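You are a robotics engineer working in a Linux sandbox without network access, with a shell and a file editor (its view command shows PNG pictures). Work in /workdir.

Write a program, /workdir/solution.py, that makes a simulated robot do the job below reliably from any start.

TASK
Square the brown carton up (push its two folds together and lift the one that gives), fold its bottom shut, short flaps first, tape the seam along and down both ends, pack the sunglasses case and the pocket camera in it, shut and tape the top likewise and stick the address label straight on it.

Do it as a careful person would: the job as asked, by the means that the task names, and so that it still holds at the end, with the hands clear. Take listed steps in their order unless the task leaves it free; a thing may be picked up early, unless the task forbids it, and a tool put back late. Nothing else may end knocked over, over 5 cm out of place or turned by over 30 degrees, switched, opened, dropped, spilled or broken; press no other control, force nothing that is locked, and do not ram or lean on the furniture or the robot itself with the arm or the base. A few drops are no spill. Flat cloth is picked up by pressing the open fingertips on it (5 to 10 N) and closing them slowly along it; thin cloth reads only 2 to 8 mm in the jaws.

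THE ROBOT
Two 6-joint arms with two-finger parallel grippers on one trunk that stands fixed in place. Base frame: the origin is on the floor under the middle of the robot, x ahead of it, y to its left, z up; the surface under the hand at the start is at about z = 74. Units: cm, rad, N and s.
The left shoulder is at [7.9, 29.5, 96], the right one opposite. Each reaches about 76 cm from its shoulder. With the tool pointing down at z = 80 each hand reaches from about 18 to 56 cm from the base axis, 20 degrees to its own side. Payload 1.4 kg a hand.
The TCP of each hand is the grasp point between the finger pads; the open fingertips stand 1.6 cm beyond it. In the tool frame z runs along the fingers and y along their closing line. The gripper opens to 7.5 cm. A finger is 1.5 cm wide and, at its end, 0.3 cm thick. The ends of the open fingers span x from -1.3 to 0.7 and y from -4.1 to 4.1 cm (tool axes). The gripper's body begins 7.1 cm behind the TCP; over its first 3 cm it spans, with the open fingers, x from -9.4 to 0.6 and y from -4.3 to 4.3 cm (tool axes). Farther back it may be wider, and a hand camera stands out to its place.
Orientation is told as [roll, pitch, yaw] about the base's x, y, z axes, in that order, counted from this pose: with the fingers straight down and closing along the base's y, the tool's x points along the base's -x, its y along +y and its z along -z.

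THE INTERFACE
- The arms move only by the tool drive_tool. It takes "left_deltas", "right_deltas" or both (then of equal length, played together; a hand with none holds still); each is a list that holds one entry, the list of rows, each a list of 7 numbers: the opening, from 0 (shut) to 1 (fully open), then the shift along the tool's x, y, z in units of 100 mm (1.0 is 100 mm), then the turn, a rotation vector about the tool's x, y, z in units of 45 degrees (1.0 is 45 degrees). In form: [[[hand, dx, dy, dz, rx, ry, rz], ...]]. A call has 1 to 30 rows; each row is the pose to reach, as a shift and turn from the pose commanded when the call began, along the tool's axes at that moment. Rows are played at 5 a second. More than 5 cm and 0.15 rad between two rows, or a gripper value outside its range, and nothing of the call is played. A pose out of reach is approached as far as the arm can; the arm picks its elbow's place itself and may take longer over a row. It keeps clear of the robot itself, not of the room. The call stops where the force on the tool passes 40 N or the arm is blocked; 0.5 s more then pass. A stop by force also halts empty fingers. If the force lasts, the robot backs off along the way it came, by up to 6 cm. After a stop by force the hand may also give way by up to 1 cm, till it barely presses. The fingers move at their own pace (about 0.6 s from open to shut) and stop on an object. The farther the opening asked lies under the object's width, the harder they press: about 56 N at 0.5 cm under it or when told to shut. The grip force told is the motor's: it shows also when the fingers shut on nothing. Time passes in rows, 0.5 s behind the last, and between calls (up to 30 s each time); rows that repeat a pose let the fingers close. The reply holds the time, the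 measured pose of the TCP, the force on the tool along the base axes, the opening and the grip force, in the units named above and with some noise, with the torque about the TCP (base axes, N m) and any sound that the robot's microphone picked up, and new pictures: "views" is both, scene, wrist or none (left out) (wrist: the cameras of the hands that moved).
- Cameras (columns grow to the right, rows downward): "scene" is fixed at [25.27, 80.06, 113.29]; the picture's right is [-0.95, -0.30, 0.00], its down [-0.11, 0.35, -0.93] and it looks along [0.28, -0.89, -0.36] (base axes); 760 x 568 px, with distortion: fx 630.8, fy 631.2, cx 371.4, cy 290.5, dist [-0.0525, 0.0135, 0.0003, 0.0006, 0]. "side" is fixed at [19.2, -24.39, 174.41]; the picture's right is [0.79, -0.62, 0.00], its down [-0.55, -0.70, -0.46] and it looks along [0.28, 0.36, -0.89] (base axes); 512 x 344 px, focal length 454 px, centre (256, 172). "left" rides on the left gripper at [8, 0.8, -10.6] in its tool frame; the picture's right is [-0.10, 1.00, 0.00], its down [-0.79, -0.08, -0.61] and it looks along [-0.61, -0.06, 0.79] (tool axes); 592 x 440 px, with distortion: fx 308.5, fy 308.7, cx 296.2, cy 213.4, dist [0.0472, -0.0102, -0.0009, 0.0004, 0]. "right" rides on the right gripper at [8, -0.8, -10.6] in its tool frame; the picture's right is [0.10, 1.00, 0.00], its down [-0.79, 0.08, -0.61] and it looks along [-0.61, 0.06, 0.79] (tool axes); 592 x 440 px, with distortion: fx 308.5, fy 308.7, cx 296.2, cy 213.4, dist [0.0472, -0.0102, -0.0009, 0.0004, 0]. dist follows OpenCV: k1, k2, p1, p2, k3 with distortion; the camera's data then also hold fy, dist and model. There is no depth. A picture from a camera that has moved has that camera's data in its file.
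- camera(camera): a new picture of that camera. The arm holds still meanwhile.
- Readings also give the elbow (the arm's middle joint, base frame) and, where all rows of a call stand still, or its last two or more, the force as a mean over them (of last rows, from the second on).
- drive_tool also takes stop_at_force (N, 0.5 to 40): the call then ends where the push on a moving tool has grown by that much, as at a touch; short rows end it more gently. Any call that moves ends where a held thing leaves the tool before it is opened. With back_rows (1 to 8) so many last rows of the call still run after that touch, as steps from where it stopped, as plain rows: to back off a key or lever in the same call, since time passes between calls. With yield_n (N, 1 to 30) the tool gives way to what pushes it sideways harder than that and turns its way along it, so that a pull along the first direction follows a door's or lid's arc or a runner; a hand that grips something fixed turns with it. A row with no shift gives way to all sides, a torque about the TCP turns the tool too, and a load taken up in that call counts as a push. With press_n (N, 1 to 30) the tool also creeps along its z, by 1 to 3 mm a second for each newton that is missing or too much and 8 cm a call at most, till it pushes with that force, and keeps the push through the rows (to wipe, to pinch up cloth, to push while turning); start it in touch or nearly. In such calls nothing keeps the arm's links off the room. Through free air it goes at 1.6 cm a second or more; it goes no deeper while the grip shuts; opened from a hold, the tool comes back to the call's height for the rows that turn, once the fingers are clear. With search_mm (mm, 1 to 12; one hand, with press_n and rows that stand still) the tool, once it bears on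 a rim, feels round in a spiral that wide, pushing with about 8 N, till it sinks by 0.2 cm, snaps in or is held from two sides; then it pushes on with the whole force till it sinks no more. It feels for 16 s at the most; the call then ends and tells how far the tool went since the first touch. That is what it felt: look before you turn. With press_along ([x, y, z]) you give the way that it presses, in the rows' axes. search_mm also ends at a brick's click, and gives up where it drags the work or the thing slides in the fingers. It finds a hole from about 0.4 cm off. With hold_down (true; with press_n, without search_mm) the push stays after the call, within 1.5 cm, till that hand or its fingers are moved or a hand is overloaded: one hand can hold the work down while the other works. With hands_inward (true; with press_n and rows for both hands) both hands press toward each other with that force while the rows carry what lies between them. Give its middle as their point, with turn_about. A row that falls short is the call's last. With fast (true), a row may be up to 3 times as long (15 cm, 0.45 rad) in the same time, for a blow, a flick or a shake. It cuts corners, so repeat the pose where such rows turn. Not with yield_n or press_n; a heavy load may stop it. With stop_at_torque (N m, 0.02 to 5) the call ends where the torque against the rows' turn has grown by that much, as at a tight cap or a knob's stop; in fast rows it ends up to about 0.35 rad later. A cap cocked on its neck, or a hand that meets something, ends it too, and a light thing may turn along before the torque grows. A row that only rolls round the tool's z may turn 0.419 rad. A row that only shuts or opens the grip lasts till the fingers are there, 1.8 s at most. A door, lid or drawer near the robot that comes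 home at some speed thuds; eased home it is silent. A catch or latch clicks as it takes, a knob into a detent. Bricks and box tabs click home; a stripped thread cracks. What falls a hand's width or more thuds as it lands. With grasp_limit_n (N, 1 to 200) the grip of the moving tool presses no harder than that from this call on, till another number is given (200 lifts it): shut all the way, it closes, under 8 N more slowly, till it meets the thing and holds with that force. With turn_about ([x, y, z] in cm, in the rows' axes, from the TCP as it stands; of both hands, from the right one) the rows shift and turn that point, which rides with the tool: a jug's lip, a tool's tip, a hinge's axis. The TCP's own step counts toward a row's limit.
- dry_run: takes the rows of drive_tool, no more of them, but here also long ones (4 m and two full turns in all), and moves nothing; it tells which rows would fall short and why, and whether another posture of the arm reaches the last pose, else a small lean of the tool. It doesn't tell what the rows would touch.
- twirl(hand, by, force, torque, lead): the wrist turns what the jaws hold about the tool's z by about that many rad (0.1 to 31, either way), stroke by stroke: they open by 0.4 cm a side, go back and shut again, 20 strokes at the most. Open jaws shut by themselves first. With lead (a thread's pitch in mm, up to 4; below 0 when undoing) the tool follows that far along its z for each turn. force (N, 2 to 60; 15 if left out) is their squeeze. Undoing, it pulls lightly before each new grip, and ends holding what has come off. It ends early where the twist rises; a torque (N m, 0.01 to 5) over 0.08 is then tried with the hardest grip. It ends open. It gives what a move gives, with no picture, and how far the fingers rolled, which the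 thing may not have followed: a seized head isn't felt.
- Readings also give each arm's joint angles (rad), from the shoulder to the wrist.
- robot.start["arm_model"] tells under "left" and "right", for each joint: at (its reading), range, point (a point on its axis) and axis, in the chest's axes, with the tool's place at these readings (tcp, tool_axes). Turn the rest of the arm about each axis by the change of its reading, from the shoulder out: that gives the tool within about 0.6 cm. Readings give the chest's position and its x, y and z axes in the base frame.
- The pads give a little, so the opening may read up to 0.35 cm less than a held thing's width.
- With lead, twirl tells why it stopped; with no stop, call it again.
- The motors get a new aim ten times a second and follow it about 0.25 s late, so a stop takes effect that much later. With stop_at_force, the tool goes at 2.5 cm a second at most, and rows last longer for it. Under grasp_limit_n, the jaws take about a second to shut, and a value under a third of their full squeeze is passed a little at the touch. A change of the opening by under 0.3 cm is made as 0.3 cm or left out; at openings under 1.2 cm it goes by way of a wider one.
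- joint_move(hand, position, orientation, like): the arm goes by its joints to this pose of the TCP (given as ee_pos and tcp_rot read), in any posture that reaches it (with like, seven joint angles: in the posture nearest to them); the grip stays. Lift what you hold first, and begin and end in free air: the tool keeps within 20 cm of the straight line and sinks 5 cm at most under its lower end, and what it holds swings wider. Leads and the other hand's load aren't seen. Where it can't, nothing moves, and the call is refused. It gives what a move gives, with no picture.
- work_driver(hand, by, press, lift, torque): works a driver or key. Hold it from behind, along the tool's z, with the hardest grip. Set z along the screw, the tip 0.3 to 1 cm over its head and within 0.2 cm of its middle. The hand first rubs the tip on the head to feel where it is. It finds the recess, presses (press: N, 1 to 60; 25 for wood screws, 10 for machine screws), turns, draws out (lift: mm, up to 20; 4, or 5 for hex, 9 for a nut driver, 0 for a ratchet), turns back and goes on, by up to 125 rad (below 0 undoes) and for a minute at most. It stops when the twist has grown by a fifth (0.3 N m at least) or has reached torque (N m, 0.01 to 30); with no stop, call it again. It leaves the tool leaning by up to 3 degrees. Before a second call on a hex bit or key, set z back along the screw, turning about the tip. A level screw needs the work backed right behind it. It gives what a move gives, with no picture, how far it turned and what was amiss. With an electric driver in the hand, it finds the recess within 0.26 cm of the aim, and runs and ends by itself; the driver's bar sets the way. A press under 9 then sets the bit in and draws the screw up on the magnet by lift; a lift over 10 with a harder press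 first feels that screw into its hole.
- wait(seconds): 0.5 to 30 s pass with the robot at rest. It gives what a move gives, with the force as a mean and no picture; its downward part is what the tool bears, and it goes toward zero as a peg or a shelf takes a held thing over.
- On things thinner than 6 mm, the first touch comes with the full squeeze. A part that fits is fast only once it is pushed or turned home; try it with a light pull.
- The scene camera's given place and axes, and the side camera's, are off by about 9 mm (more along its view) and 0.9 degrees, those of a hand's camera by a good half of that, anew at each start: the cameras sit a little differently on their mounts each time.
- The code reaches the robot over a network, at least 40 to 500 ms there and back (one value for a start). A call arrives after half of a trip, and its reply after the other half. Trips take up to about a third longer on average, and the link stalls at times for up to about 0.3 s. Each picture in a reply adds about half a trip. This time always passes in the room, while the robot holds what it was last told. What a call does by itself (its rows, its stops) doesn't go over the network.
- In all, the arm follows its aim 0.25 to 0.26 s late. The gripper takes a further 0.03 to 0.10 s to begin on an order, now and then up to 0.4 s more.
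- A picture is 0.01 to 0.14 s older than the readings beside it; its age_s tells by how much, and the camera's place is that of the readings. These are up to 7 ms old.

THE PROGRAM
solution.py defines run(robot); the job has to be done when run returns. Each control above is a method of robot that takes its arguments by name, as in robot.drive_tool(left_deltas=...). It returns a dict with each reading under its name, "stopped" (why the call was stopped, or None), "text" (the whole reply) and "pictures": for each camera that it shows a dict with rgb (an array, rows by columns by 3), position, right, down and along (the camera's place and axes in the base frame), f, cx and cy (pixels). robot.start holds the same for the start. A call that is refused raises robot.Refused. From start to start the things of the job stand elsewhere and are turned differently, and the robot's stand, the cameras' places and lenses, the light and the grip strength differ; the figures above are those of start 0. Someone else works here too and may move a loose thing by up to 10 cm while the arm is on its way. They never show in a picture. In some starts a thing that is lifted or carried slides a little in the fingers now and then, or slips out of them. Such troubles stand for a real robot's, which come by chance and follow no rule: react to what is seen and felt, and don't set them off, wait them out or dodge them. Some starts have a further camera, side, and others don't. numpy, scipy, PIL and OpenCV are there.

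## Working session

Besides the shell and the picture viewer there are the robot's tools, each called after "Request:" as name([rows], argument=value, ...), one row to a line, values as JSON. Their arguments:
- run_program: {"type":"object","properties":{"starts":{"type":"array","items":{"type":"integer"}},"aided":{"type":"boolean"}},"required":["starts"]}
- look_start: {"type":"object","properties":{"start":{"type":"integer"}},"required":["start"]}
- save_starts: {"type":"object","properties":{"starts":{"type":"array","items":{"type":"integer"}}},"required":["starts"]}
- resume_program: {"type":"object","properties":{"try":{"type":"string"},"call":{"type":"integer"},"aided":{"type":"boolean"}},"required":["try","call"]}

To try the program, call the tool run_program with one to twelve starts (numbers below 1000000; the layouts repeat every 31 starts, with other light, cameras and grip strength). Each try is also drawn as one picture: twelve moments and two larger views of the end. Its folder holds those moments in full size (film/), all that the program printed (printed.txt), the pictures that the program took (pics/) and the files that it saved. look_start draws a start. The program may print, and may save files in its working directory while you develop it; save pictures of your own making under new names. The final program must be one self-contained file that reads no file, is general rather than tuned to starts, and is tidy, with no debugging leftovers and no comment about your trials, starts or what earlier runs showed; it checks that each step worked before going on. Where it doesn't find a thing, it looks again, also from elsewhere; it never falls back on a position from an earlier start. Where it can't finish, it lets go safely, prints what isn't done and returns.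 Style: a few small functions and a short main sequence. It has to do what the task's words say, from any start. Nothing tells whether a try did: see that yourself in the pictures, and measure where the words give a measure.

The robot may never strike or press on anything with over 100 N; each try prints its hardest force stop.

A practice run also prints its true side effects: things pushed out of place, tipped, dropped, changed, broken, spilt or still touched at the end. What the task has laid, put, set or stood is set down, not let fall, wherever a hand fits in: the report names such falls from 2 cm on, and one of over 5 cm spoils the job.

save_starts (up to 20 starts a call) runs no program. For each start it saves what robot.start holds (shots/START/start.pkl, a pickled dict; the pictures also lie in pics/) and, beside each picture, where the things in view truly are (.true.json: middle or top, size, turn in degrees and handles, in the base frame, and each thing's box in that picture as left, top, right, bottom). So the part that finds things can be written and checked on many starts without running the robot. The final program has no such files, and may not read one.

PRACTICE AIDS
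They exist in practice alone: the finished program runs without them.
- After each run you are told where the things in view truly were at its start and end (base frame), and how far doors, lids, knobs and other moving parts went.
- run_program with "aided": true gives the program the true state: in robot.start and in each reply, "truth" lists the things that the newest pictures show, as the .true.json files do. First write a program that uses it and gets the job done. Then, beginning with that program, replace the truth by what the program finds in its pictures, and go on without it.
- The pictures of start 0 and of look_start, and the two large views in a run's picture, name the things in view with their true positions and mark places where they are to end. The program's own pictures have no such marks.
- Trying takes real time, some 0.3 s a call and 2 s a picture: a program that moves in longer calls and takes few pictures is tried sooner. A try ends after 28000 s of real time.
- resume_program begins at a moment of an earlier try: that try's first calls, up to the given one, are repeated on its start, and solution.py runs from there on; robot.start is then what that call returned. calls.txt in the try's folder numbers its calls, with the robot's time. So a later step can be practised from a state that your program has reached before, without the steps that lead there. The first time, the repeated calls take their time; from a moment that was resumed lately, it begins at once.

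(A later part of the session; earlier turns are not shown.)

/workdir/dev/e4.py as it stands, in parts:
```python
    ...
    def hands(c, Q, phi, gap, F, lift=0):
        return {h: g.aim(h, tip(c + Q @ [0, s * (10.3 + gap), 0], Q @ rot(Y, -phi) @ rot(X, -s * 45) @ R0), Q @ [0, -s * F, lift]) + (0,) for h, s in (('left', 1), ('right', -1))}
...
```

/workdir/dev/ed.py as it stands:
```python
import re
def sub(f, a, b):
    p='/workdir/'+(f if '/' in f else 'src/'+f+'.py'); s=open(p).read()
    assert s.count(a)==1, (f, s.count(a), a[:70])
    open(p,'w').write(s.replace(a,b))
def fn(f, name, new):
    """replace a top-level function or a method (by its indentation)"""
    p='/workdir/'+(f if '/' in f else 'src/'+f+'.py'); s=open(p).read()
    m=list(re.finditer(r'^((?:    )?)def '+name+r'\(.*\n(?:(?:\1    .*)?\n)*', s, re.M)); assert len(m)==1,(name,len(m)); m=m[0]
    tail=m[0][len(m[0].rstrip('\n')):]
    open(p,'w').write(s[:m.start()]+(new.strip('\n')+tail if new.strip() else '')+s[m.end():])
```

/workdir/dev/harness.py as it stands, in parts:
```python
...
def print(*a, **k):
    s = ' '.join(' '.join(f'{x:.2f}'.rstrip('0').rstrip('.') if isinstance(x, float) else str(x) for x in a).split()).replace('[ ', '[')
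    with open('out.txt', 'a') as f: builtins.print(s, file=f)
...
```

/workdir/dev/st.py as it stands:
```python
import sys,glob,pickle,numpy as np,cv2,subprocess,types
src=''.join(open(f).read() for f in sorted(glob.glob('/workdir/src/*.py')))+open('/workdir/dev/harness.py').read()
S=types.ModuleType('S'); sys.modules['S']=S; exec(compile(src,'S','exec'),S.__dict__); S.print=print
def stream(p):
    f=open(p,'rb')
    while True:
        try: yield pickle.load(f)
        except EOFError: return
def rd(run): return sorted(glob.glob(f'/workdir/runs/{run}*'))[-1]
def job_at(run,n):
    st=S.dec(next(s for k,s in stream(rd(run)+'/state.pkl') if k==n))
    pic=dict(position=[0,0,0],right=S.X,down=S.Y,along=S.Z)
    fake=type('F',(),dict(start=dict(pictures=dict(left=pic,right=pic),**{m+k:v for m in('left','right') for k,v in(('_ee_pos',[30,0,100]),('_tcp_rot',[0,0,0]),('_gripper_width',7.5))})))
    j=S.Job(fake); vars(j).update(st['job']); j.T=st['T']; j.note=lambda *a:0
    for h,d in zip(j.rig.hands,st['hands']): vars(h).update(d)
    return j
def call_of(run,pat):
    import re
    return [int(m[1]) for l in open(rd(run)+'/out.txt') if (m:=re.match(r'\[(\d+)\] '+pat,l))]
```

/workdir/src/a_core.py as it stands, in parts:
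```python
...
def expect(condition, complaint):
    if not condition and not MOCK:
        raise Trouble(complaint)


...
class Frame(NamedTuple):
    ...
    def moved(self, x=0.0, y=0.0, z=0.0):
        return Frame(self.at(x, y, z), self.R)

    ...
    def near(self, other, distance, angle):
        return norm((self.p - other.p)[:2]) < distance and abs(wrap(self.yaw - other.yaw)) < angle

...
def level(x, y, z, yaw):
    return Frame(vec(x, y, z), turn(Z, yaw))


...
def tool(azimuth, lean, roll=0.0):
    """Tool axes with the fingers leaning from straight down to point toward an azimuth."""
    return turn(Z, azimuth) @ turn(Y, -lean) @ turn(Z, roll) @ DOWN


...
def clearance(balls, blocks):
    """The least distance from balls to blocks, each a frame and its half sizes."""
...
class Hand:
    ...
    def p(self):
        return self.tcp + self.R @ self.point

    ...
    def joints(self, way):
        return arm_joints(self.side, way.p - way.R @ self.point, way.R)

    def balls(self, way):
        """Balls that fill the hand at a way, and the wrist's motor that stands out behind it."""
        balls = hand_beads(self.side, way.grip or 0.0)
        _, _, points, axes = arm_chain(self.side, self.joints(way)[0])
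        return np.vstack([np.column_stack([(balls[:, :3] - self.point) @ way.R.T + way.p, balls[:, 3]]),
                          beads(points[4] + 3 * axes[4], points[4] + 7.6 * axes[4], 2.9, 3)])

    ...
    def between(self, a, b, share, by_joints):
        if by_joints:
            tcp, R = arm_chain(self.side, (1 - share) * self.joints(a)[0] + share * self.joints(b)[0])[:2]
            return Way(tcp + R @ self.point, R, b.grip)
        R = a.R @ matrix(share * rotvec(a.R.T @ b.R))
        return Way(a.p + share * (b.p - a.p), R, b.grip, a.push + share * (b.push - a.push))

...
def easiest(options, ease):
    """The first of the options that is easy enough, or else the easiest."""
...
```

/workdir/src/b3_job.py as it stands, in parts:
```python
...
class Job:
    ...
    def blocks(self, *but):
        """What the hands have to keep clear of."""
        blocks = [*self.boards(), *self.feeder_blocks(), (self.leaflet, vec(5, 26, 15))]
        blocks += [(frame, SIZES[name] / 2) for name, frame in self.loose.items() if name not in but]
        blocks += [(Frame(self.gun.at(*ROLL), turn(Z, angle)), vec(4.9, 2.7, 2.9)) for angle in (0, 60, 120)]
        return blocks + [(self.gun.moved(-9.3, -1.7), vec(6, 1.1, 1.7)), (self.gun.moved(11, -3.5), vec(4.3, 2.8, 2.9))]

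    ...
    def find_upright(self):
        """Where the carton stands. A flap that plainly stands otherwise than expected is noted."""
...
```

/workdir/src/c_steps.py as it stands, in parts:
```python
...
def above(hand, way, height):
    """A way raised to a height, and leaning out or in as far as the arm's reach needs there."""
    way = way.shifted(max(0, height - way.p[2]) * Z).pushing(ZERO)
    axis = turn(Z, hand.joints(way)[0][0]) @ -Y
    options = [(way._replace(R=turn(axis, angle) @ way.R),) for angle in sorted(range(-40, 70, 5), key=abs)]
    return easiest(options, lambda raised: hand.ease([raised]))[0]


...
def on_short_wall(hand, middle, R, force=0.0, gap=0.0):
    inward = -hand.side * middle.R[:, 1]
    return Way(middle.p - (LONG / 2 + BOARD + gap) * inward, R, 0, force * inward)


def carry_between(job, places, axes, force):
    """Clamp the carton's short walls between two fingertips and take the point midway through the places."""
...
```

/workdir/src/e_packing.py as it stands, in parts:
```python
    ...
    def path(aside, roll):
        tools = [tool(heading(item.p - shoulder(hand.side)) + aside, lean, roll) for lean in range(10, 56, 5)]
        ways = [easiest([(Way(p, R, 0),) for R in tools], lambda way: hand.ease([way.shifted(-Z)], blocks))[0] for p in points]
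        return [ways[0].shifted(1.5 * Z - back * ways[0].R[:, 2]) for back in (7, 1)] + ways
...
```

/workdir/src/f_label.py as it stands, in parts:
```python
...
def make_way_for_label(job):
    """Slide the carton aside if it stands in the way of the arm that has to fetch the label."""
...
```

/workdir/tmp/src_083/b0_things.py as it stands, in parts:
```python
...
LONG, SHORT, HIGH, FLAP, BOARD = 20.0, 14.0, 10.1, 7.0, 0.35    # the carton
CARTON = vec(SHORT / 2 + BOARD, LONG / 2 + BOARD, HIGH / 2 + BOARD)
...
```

View /workdir/tmp/m.png

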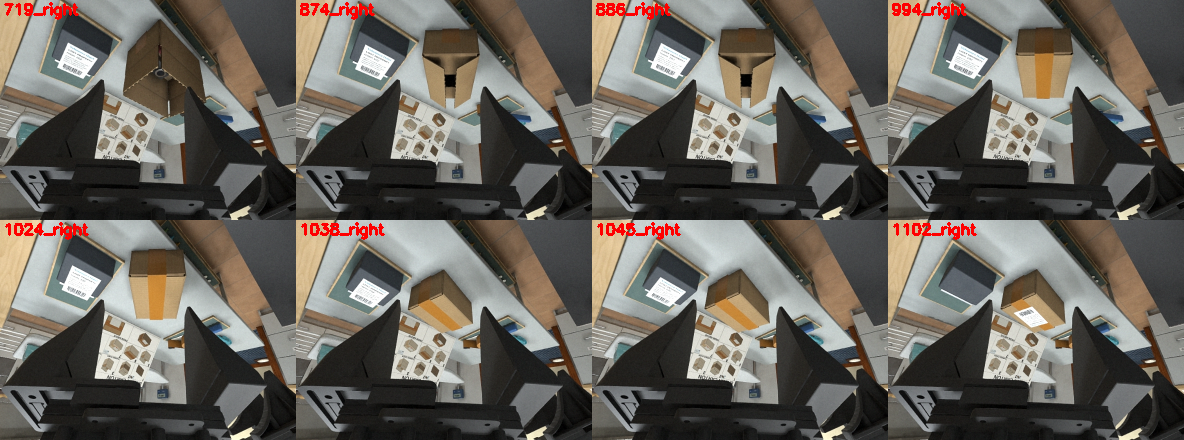

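```bash
cd /workdir && cat > tmp/f.py <<'E'
import sys; sys.path.insert(0,'/workdir/dev')
from st import *
import os
from multiprocessing import Pool
np.set_printoptions(precision=1,suppress=True)
runs={}
for d in sorted(glob.glob('runs/0[789]*')):
    if os.path.exists(d+'/state.pkl') and os.path.exists(d+'/out.txt') and call_of(d[5:],'== return_gun'): runs[int(d.split('start')[1])%31]=d[5:]
slide=S.slide_carton
def one(a):
    L,start=a; run=runs[L]; out=[]
    def carry(job,places,axes,force):
        s=f"{places[0].p[:2]}{places[0].yaw:.0f}>{places[-1].p[:2]}{places[-1].yaw:.0f}"
        for h in job.rig.hands:
            ws=[S.on_short_wall(h,p,R,gap=g) for p,R in zip(places,axes[h]) for g in (0,2.8)]
            ws+=[h.between(w,S.above(h,w,103),t,0) for w in (ws[1],ws[-1]) for t in (.15,.3,.5)]
            s+=f" {h.name[0]}: th{min(S.clearance(h.balls(w),job.blocks()) for w in ws):.1f} m{min(h.joints(w)[1] for w in ws):.0f} c{min(S.clearance(h.balls(S.on_short_wall(h,p,axes[h][0],gap=1.5)),[(p,S.CARTON)]) for p in places):.1f} {axes[h][0][:,2]}{axes[h][0][0,0]:.1f}"
        out.append(s)
    S.carry_between=carry
    if start is None:
        j=job_at(run,call_of(run,'== tape_seam')[0]); j.carton_seen_at=j.rig.moves
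        slide(j,j.spot.moved(4,2))
    j=job_at(run,call_of(run,'== return_gun')[0]); j.carton_seen_at=j.rig.moves
    if start: j.carton=S.level(*start[:2],j.carton.p[2],start[2])
    if L==0: j.feeder=j.loose['label']=S.level(52.5,-15.5,82.7,186)
    if L in (0,9,5,22,23,24,25): S.make_way_for_label(j)
    return f"L{L:2} "+'\n    '.join(out)
def safe(a):
    try: return one(a)
    except Exception as e: return f'L{a[0]} {e!r}'
if __name__=='__main__': print('\n'.join(Pool(8).map(safe,[(L,None) for L in sorted(runs)]+[(0,(39,8,-42)),(0,(38,10,-46)),(0,(40,12,-40)),(9,(39,-1,-42))],1)))
E
OMP_NUM_THREADS=1 timeout 570 python3 tmp/f.py > tmp/f_old.txt; sed -E 's/ \[[-0-9. ]+\]-?[01]\.[0-9]//g' tmp/f_old.txt
```

```text
L 0 [41.1  2.5]-51>[41.2  7. ]0 l: th6.2 m29 c1.2 r: th4.6 m26 c1.2
    [38.2  3.6]-43>[47.2  7.6]-3 l: th7.6 m43 c1.2 r: th-0.8 m26 c1.2
L 1 [41.1  1.3]-52>[40.  2.]0 l: th5.2 m27 c1.2 r: th5.9 m25 c1.1
L 2 [39.   1.1]-44>[40.  2.]0 l: th6.9 m36 c1.2 r: th10.4 m32 c1.2
L 3 [40.4  3.8]-48>[40.   3.5]0 l: th5.4 m30 c1.2 r: th8.1 m36 c1.0
L 4 [38.8 14.1]-50>[40.8 12. ]0 l: th8.3 m33 c1.2 r: th8.0 m37 c1.2
L 5 [39.7  3.4]-44>[40.  4.]0 l: th7.2 m34 c1.2 r: th5.9 m35 c1.2
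    [38.   1.8]-39>[41.   9.8]-39 l: th5.1 m40 c1.1 r: th0.8 m26 c1.3
L 6 [39.5  1.1]-48>[40.  2.]0 l: th6.4 m31 c1.2 r: th8.4 m32 c1.0
L 7 [40.7  1.1]-47>[42.2  2. ]0 l: th6.8 m31 c1.2 r: th11.0 m35 c1.1
L 8 [44.9 11.7]-49>[47.8 11.5]0 l: th8.9 m21 c1.2 r: th7.6 m34 c1.0
L 9 [40.2  0.5]-48>[40.  2.]0 l: th7.2 m32 c1.2 r: th6.0 m33 c1.0
    [39.2 -0.7]-40>[39.2 -0.7]0 l: th8.0 m42 c1.2 r: th-0.4 m26 c1.3
L11 [40.4  0.5]-50>[41.2  5.5]0 l: th11.7 m30 c1.2 r: th10.4 m24 c1.2
L12 [40. 11.]-50>[40.8  9.5]0 l: th10.6 m30 c1.2 r: th9.1 m34 c1.2
L13 [41.3 -0.2]-48>[41.8  5. ]0 l: th6.2 m28 c1.2 r: th6.4 m35 c1.0
L14 [40.6  6.8]-49>[41.2  5.5]0 l: th7.5 m29 c1.2 r: th8.8 m40 c1.0
L15 [40.4  1.6]-50>[40.  2.]0 l: th5.1 m31 c1.2 r: th10.6 m25 c1.2
L16 [41.   0.8]-42>[40.  2.]0 l: th5.9 m30 c1.2 r: th5.4 m36 c1.2
L17 [39.7  3.6]-45>[40.  9.]0 l: th7.4 m33 c1.2 r: th5.7 m35 c1.1
L18 [42.9  0.4]-47>[41.8  2. ]0 l: th9.0 m27 c1.2 r: th4.2 m39 c1.1
L19 [40.   3.1]-46>[40.   3.5]0 l: th5.8 m31 c1.2 r: th8.0 m35 c1.1
L20 [39.5  0.6]-47>[40.  2.]0 l: th7.1 m31 c1.2 r: th11.2 m32 c1.1
L21 [41.   0.8]-50>[40.8  6.5]0 l: th6.1 m29 c1.2 r: th8.8 m25 c1.2
L22 [39.8  0.4]-47>[40.  2.]0 l: th5.9 m30 c1.2 r: th7.5 m33 c1.1
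    [37.8 -0.9]-40>[37.8  3.1]-40 l: th6.9 m46 c1.1 r: th1.2 m23 c1.3
L23 [41.9  2.3]-47>[42.2  4. ]0 l: th9.7 m28 c1.2 r: th5.2 m38 c1.0
    [40.   1.7]-40>[40.  13.7]-40 l: th10.6 m40 c1.1 r: th0.9 m29 c1.3
L24 [41.2  1.4]-45>[40.  2.]0 l: th5.1 m31 c1.2 r: th7.3 m36 c1.1
    [38.6 -0.7]-39>[38.6  3.3]-39 l: th6.2 m44 c1.1 r: th1.7 m25 c1.3
L25 [40.4  0.3]-45>[40.  2.]0 l: th5.6 m29 c1.2 r: th7.5 m34 c1.1
    [39. -0.]-38>[39.  4.]-38 l: th5.1 m45 c1.1 r: th1.9 m27 c1.3
L26 [39.4  7.8]-45>[40.  9.]0 l: th6.3 m35 c1.2 r: th8.4 m39 c1.1
L 0 [39.  8.]-42>[48.  8.]-2 l: th7.1 m41 c1.2 r: th-0.4 m34 c1.2
L 0 [38. 10.]-46>[47. 10.]-6 l: th7.2 m40 c1.2 r: th1.2 m22 c1.0
L 0 [40. 12.]-40>[49. 12.]-0 l: th6.5 m40 c1.2 r: th0.8 m35 c1.3
L 9 [39. -1.]-42>[39. -1.]-2 l: th7.8 m41 c1.2 r: th-0.7 m25 c1.2
```

```bash
cd /workdir && python3 - <<'E'
import sys; sys.path.insert(0,'dev')
from ed import *
fn('c_steps','slide_carton','''
def slide_carton(job, spot):
    """Slide the shut carton to a spot, between both hands."""
    start, blocks = job.find_upright().moved(z=-HIGH / 2), job.blocks()
    places = [level(x, y, start.p[2], yaw) for x, y, yaw in np.linspace((*start.p[:2], start.yaw), (*spot.p[:2], spot.yaw), 5)]

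    def ease(hand, R):
        balls = np.vstack([hand.balls(on_short_wall(hand, place, R, gap=2.8)) for place in places])
        behind_tips = clearance(balls[balls[:, 3] > 0.9], blocks)
        at_carton = min(hand.ease([on_short_wall(hand, place, R, gap=gap) for gap in (1.5, 2.8)], [(place, CARTON)]) for place in places[::4])
        return min(at_carton, behind_tips / 3.5, clearance(balls, blocks) / 1.5)
    postures = [*itertools.product((60, 75, 90, 105), (35, 45, 55)), *itertools.product((60, 45, 30), (25, 35, 45))]
    axes = {hand: [easiest([(hand, tool(-azimuth * hand.side, lean, roll)) for azimuth, lean in postures for roll in range(-90, 91, 30)], ease)[1]] * len(places)
            for hand in job.rig.hands}
    carry_between(job, places, axes, 3)
    job.carton = places[-1].moved(z=HIGH / 2)
    expect(job.find_upright().near(places[-1], 5, 12), "the carton did not get to its place")
''')
E
OMP_NUM_THREADS=1 timeout 570 python3 tmp/f.py > tmp/f_new.txt; diff tmp/f_old.txt tmp/f_new.txt | grep '^[<>]'
```

```text
<     [38.2  3.6]-43>[47.2  7.6]-3 l: th7.6 m43 c1.2 [ 0.3 -0.5 -0.8]-1.0 r: th-0.8 m26 c1.2 [ 0.3  0.5 -0.8]-0.9
>     [38.2  3.6]-43>[47.2  7.6]-3 l: th7.6 m43 c1.2 [ 0.3 -0.5 -0.8]-1.0 r: th1.3 m21 c0.4 [ 0.4  0.6 -0.7]-0.4
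<     [38.   1.8]-39>[41.   9.8]-39 l: th5.1 m40 c1.1 [ 0.3 -0.5 -0.8]-0.8 r: th0.8 m26 c1.3 [ 0.3  0.5 -0.8]-0.9
>     [38.   1.8]-39>[41.   9.8]-39 l: th5.1 m40 c1.1 [ 0.3 -0.5 -0.8]-0.8 r: th3.8 m16 c1.3 [ 0.3  0.5 -0.8]0.9
<     [39.2 -0.7]-40>[39.2 -0.7]0 l: th8.0 m42 c1.2 [ 0.3 -0.5 -0.8]-1.0 r: th-0.4 m26 c1.3 [ 0.3  0.5 -0.8]-0.9
>     [39.2 -0.7]-40>[39.2 -0.7]0 l: th8.0 m42 c1.2 [ 0.3 -0.5 -0.8]-1.0 r: th1.0 m31 c1.1 [ 0.4  0.2 -0.9]-0.8
<     [37.8 -0.9]-40>[37.8  3.1]-40 l: th6.9 m46 c1.1 [ 0.3 -0.5 -0.8]-0.8 r: th1.2 m23 c1.3 [ 0.3  0.5 -0.8]-0.9
>     [37.8 -0.9]-40>[37.8  3.1]-40 l: th6.9 m46 c1.1 [ 0.3 -0.5 -0.8]-0.8 r: th6.7 m12 c1.2 [ 0.2  0.4 -0.9]0.9
<     [40.   1.7]-40>[40.  13.7]-40 l: th10.6 m40 c1.1 [ 0.3 -0.5 -0.8]-0.8 r: th0.9 m29 c1.3 [ 0.3  0.5 -0.8]-0.9
>     [40.   1.7]-40>[40.  13.7]-40 l: th10.6 m40 c1.1 [ 0.3 -0.5 -0.8]-0.8 r: th3.8 m24 c1.2 [ 0.3  0.5 -0.8]0.5
<     [38.6 -0.7]-39>[38.6  3.3]-39 l: th6.2 m44 c1.1 [ 0.3 -0.5 -0.8]-0.8 r: th1.7 m25 c1.3 [ 0.3  0.5 -0.8]-0.9
>     [38.6 -0.7]-39>[38.6  3.3]-39 l: th6.2 m44 c1.1 [ 0.3 -0.5 -0.8]-0.8 r: th3.6 m18 c1.1 [ 0.3  0.5 -0.8]0.5
<     [39. -0.]-38>[39.  4.]-38 l: th5.1 m45 c1.1 [ 0.3 -0.5 -0.8]-0.8 r: th1.9 m27 c1.3 [ 0.3  0.5 -0.8]-0.9
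>     [39. -0.]-38>[39.  4.]-38 l: th5.1 m45 c1.1 [ 0.3 -0.5 -0.8]-0.8 r: th3.6 m20 c1.1 [ 0.3  0.5 -0.8]0.5
< L 0 [39.  8.]-42>[48.  8.]-2 l: th7.1 m41 c1.2 [ 0.3 -0.5 -0.8]-1.0 r: th-0.4 m34 c1.2 [ 0.3  0.5 -0.8]-0.9
< L 0 [38. 10.]-46>[47. 10.]-6 l: th7.2 m40 c1.2 [ 0.3 -0.5 -0.8]-1.0 r: th1.2 m22 c1.0 [ 0.4  0.7 -0.6]-0.3
< L 0 [40. 12.]-40>[49. 12.]-0 l: th6.5 m40 c1.2 [ 0.3 -0.5 -0.8]-1.0 r: th0.8 m35 c1.3 [ 0.3  0.5 -0.8]-0.9
< L 9 [39. -1.]-42>[39. -1.]-2 l: th7.8 m41 c1.2 [ 0.3 -0.5 -0.8]-1.0 r: th-0.7 m25 c1.2 [ 0.3  0.5 -0.8]-0.9
> L 0 [39.  8.]-42>[48.  8.]-2 l: th7.1 m41 c1.2 [ 0.3 -0.5 -0.8]-1.0 r: th1.1 m37 c1.1 [ 0.4  0.2 -0.9]-0.8
> L 0 [38. 10.]-46>[47. 10.]-6 l: th7.2 m40 c1.2 [ 0.3 -0.5 -0.8]-1.0 r: th1.5 m38 c0.9 [ 0.2  0.4 -0.9]-0.9
> L 0 [40. 12.]-40>[49. 12.]-0 l: th6.5 m40 c1.2 [ 0.3 -0.5 -0.8]-1.0 r: th3.7 m35 c1.1 [ 0.4  0.2 -0.9]-0.8
> L 9 [39. -1.]-42>[39. -1.]-2 l: th7.8 m41 c1.2 [ 0.3 -0.5 -0.8]-1.0 r: th0.8 m29 c1.1 [ 0.4  0.2 -0.9]-0.8
```

```bash
cd /workdir; ls; ls src dev tmp | head -120; wc -l solution.py; diff solution.py tmp/solution_096.py && echo same
```

```text
__pycache__
dev
out.txt
pics
runs
shots
solution.py
src
start0
tmp
dev:
body.py
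c1.py
c10.py
c2.py
c3.py
c4.py
c5.py
c6.py
c7.py
c8.py
c9.py
col.py
cr.py
dry
e1.py
e2.py
e3.py
e4.py
e5.py
e6.py
e7.py
e8.py
ed.py
ends.py
ends2.py
f1.py
f2.py
f3.py
f4.py
f5.py
f6.py
f7.py
final
fo
g1.py
g10.py
g11.py
g12.py
g13.py
g14.py
g15.py
g16.py
g2.py
g3.py
g4.py
g5.py
g6.py
g7.py
g8.py
g9.py
h1.py
h2.py
harness.py
kin.py
labs.py
lay.py
lib0.py
m.py
mk
mock
mont.py
o
oldharness.py
out.txt
p.py
pm
r
reach.py
replay
rp
st.py
strip.py
sv
t1.py
t2.py
t3.py
t4.py
t5.py
t6.py
t7.py
ti
tr
unfold.py
v.py
viz.py
x1.py
x10.py
x11.py
x2.py
x20.py
x21.py
x3.py
x4.py
x5.py
x6.py
x7.py
x8.py
x9.py
y1.py

src:
a_core.py
b0_things.py
b1_sight.py
b2_models.py
b3_job.py
c_steps.py
d_taping.py
e_packing.py
f_label.py
g_main.py

tmp:
a.jpg
a.png
a.py
a.txt
b.jpg
b.png
2052 solution.py
same
```

```bash
cd /workdir; cat src/f_label.py
```

```text
# ---------------------------------------------------------------- the label

OFF_SEAM = 2.3    # from the seam to the label's middle
CARRYING_HEIGHT = 100


class Pinch(NamedTuple):
    """How the jaws hold the label's end: turned from end-on toward a side, and sloping along it and across it."""
    turned: float
    roll: float
    pitch: float
    twist: float

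    @property
    def point(self):
        return vec(-np.interp(abs(self.turned), (15, 75, 90, 105), (4.4, 4.9, 4.95, 5.45)), -2 * sind(self.turned), 0)

    def way(self, label):
        return Way(label.at(*self.point) + 0.1 * Z, label.R @ turn(Y, self.pitch) @ tool(self.turned, 90 - self.twist, self.roll), 0)

    def reaching(self, label):
        """The open jaws before the label, and round its end."""
        way = self.way(label).shifted(-0.3 * Z).jaws(3.2)
        return way.shifted(-3.5 * way.R[:, 2] * (1, 1, 0)), way

    def hanging(self, way):
        """The label as it hangs from the jaws."""
        R = way.R @ tool(self.turned, 90, self.roll).T
        return Frame(way.p + R @ (BENDS_AT * X - self.point), R @ turn(Y, SAG)).moved(-BENDS_AT)

    def resting_on(self, label):
        """The shut jaws, as high as their slope lifts the end of a label that lies flat."""
        way = self.way(label)
        held = self.hanging(way)
        return way.shifted((label.p[2] - min(held.at(BENDS_AT, y)[2] for y in (-LABEL_WIDTH / 2, LABEL_WIDTH / 2))) * Z)


def pinches_in_reach(job, label):
    """The hands and pinches that get at the label on its feeder, those first that bend it least, and how easily they do."""
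    def ease(hand, pinch):
        before, way = pinch.reaching(label)
        reach = min(hand.joints(w)[1] for w in (before, way, way.shifted(3 * Z))) / 6
        return min(reach, clearance(hand.balls(way), job.blocks("label")) / 0.3, clearance(hand.balls(before), [DECK, TABLE_TOP]))

    def awkwardness(option):
        hand, pinch = option
        return np.degrees(np.arccos(abs(pinch.way(label).R[2, 1]))) + abs(pinch.turned) / 2 + 20 * (hand.side > 0)
    pinches = itertools.starmap(Pinch, itertools.product(np.linspace(-105, 105, 29), (-90, 90), (15, 25), (0, 8, 16)))
    options = [(*option, ease(*option)) for option in sorted(itertools.product(job.rig.hands, pinches), key=awkwardness)]
    enough = min(0.5, max(option[2] for option in options))
    return [option for option in options if option[2] >= enough]


def label_plan(pinches, label, box):
    """The hand and pinch to take the label with, its goal on the carton, the pinch there, and how easy all that is."""
    carton = [(box.moved(z=-HIGH / 2 - 0.3), CARTON)]

    @functools.cache
    def laying(hand, turned, roll):
        def ease(goal, pinch):
            way = pinch.resting_on(goal)
            return min(hand.joints(way.shifted(8 * Z))[1] / 8, hand.ease([way], carton) / 0.7, 1.5 - pinch.twist / 40)
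        goals = [Frame(box.at(x, 0, 0.45), box.R @ turn(Z, -90 * hand.side)) for x in (OFF_SEAM, -OFF_SEAM)]
        option = easiest([(goal, Pinch(turned, roll, pitch, twist)) for twist in (0, 10, 20, 30) for pitch in (25, 35, 15) for goal in goals], ease)
        return *option, ease(*option)

    def ease(hand, pinch, at_feeder):
        arm = np.vstack([part(way) for way in pinch.reaching(label) for part in (hand.balls, hand.forearm)])
        return min(at_feeder, clearance(arm, carton) / 1.5, laying(hand, *pinch[:2])[2])
    hand, pinch, at_feeder = easiest(pinches, ease)
    return hand, pinch, *laying(hand, *pinch[:2])[:2], ease(hand, pinch, at_feeder)


def make_way_for_label(job):
    """Slide the carton aside if it stands in the way of the arm that has to fetch the label."""
    box, pinches = job.find_upright(), pinches_in_reach(job, job.feeder)

    def ease(place):
        if place is not box and not (job.is_free(place.moved(z=TABLE - place.p[2]), 10, 2.5) and place.p[0] < job.leaflet.p[0] - 18):
            return -100
        return label_plan(pinches, job.feeder, place)[-1] / (0.6 if place is box else 1)
    shifts = sorted(itertools.product((0, 3, 6, 9), range(0, 25, 4), (0, 20, 40)), key=lambda shift: norm(vec(*shift) / (1, 1, 4)))
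    place, = easiest([(box,)] + [(Frame(box.p + (dx, dy, 0), box.R).turned(angle),) for dx, dy, angle in shifts[1:]], ease)
    job.note("way", place.p - box.p, place.yaw, ease(place))
    if place is not box:
        slide_carton(job, place)


def take_label(job, hand, pinch, label):
    """Pinch the label's end and lift it. Where the jaws catch on the feeder, try further out."""
    for place in (label.moved(-out) for out in (0, 0.4, 0.8)):
        (before, way), shut = pinch.reaching(place), pinch.resting_on(place)
        approach(job, {hand: before}, 96)
        hand.settle(before)
        hand.move(way, step=1, hold=1, steer=0.5)
        job.snap(hand.name)
        job.note("at label", job.lab())
        hand.move(shut.jaws(0), step=0.5, hold=4, grasp_limit_n=20)
        job.note("pinched", job.lab())
        if hand.miss()[2] < 1.4 and hand.holds(0, 0.4):
            hand.move(shut.shifted(3 * Z), above(hand, shut, CARRYING_HEIGHT), step=1.5)
            job.note("lifted", job.lab())
            return
        hand.move(way, way, before, step=0.7)
    raise Trouble("the jaws caught on the label feeder")


def facing_way(hand, thing, clear_of):
    """A pose whose camera looks at a flat thing as squarely as the arm allows."""
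    way = functools.partial(viewing_way, thing.p)

    def ease(*option):
        return min(hand.ease([way(*option)]), gap_between(hand.balls(way(*option)), clear_of) / 5, way(*option).p[2] - 96)
    options = itertools.product(range(0, 360, 20), (30, 42, 54), (36, 30))
    return way(*easiest(sorted(options, key=lambda option: tool(*option[:2])[:, 2] @ thing.R[:, 2]), ease))


def carrying_ways(hand, start, end):
    """Ways that keep the label high over everything, also while the wrist swings round."""
    end = above(hand, end, CARRYING_HEIGHT)
    return [above(hand, hand.between(start, end, share, by_joints=True), CARRYING_HEIGHT) for share in np.arange(1, 6) / 6] + [end]


def lay_label(job, hand, pinch, goal):
    """Line the hanging label up by the other hand's camera, set its far end down, and lower the rest."""
    hover = pinch.way(goal)
    hover = hover.shifted((goal.p[2] + 3 - corners_of(label_parts(pinch.hanging(hover)))[:, 2].min()) * Z)
    hand.bias = ZERO
    hand.move(*carrying_ways(hand, hand.way, hover), by_joints=True)
    hand.settle(hover)
    job.rig.travel({hand.other: facing_way(hand.other, pinch.hanging(hover), hand.balls(hover))})
    label = job.find_hanging_label(hand.other, pinch.hanging(hover))
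    lies_at = heading(label.R @ turn(Y, -SAG) @ X) + max(0, pinch.turned) / 17    # as its held end does, but for a swing about the pinched corner
    straighten = turn(Z, goal.yaw - lies_at)
    from_bend = straighten @ (hover.p - label.at(BENDS_AT)) + LABEL_WIDTH / 2 * abs(label.R[2, 1]) * Z
    ways = [Way(goal.at(LABEL_LENGTH / 2) + (BENDS_AT - LABEL_LENGTH / 2) * goal.R @ turn(Y, slope) @ X + from_bend, straighten @ hover.R)
            for slope in np.linspace(pinch.pitch + SAG, 1, 5)]
    job.note("hanging", job.lab(), heading(straighten[:, 0]))
    hand.settle(ways[0].shifted(2 * Z))
    job.label = goal
    for way in ways:
        hand.move(way, step=1, hold=1, steer=0.5)
        job.note("lay", job.lab())


def dab(hand, way):
    hand.move(way.shifted(2 * Z), hold=1, steer=0.8)
    hand.move(way.shifted(-0.8 * Z), way.pushing(-7 * Z), step=0.7, hold=3)


def dabbing_ways(hand, point):
    outward = heading(point - shoulder(hand.side))
    return [(hand, Way(point, tool(outward + aside, lean), 0)) for lean in (20, 35, 50) for aside in (0, 30, -30, 60, -60)]


def let_go_of_label(job, holder, goal):
    """Pin the label's far end with the other hand, and take the jaws off it."""
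    point = goal.at(3) + 2 * holder.way.R[:, 2] @ goal.R[:, 1] * goal.R[:, 1]
    leaving = holder.way.shifted(-3 * unit(holder.way.R[:, 2] * (1, 1, 0))).jaws(1.2)
    away = [(above(holder, leaving.shifted(-share * (4 * leaving.R[:, 2] + 5 * goal.R[:, 0])), 97),) for share in (1, 0.5, 0)]

    def ease(hand, way):
        return min(gap_between(hand.balls(way), holder.balls(holder.way)) / 3, hand.ease([way, way.shifted(4 * Z)]))
    hand, way = easiest(dabbing_ways(holder.other, point), ease)
    job.rig.travel({hand: above(hand, way.shifted(-8 * way.R[:, 2]), 96)})
    dab(hand, way)
    job.note("pressed", job.lab())
    holder.set_jaws(1.2)
    holder.move(leaving, step=0.7, hold=1)
    job.note("let go", job.lab())
    holder.move(*easiest(away, lambda way: holder.ease([way])))
    job.rig.travel({holder: rest_way(holder, 15)})
    holder.aside = True
    hand.move(way.shifted(2 * Z))
    withdraw(job, hand)


def place_label(job):
    if job.label is None:
        label, box = job.find_label_on_feeder(), job.find_upright()
        hand, taking, goal, laying, _ = label_plan(pinches_in_reach(job, label), label, box)
        job.note("plan", hand.name, *taking, _, *laying[2:], round(box.local(goal.p)[0]))
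        take_label(job, hand, taking, label)
        lay_label(job, hand, laying, goal)
        let_go_of_label(job, hand, goal)


def press_label(job):
    """Press the label on all over, and see that it sits straight."""
    points = [job.label.at(along, across) for along, across in itertools.product((3.8, 0, -3.8), (-2.2, 2.2))]
    options = [option for hand in job.rig.hands for option in dabbing_ways(hand, job.label.p)]
    hand, way = easiest(sorted(options, key=lambda option: option[1].R[2, 2].round(2)),
                        lambda hand, way: hand.ease([way._replace(p=point + 2 * Z) for point in points]))
    approach(job, {hand: way._replace(p=points[0] + 2 * Z)}, 96)
    for point in points:
        dab(hand, way._replace(p=point))
        hand.move(way._replace(p=point + 2 * Z))
    job.note("dabbed", job.lab())
    withdraw(job, hand)
    box = job.find_upright()
    job.label = job.find("label", label_parts, job.label, job.rig.hands, span=4)[0]
    expect(abs(wrap(job.label.yaw - box.yaw, 90)) < 10 and norm(job.label.p - box.p) < 5, "the label does not sit straight on the carton")
```

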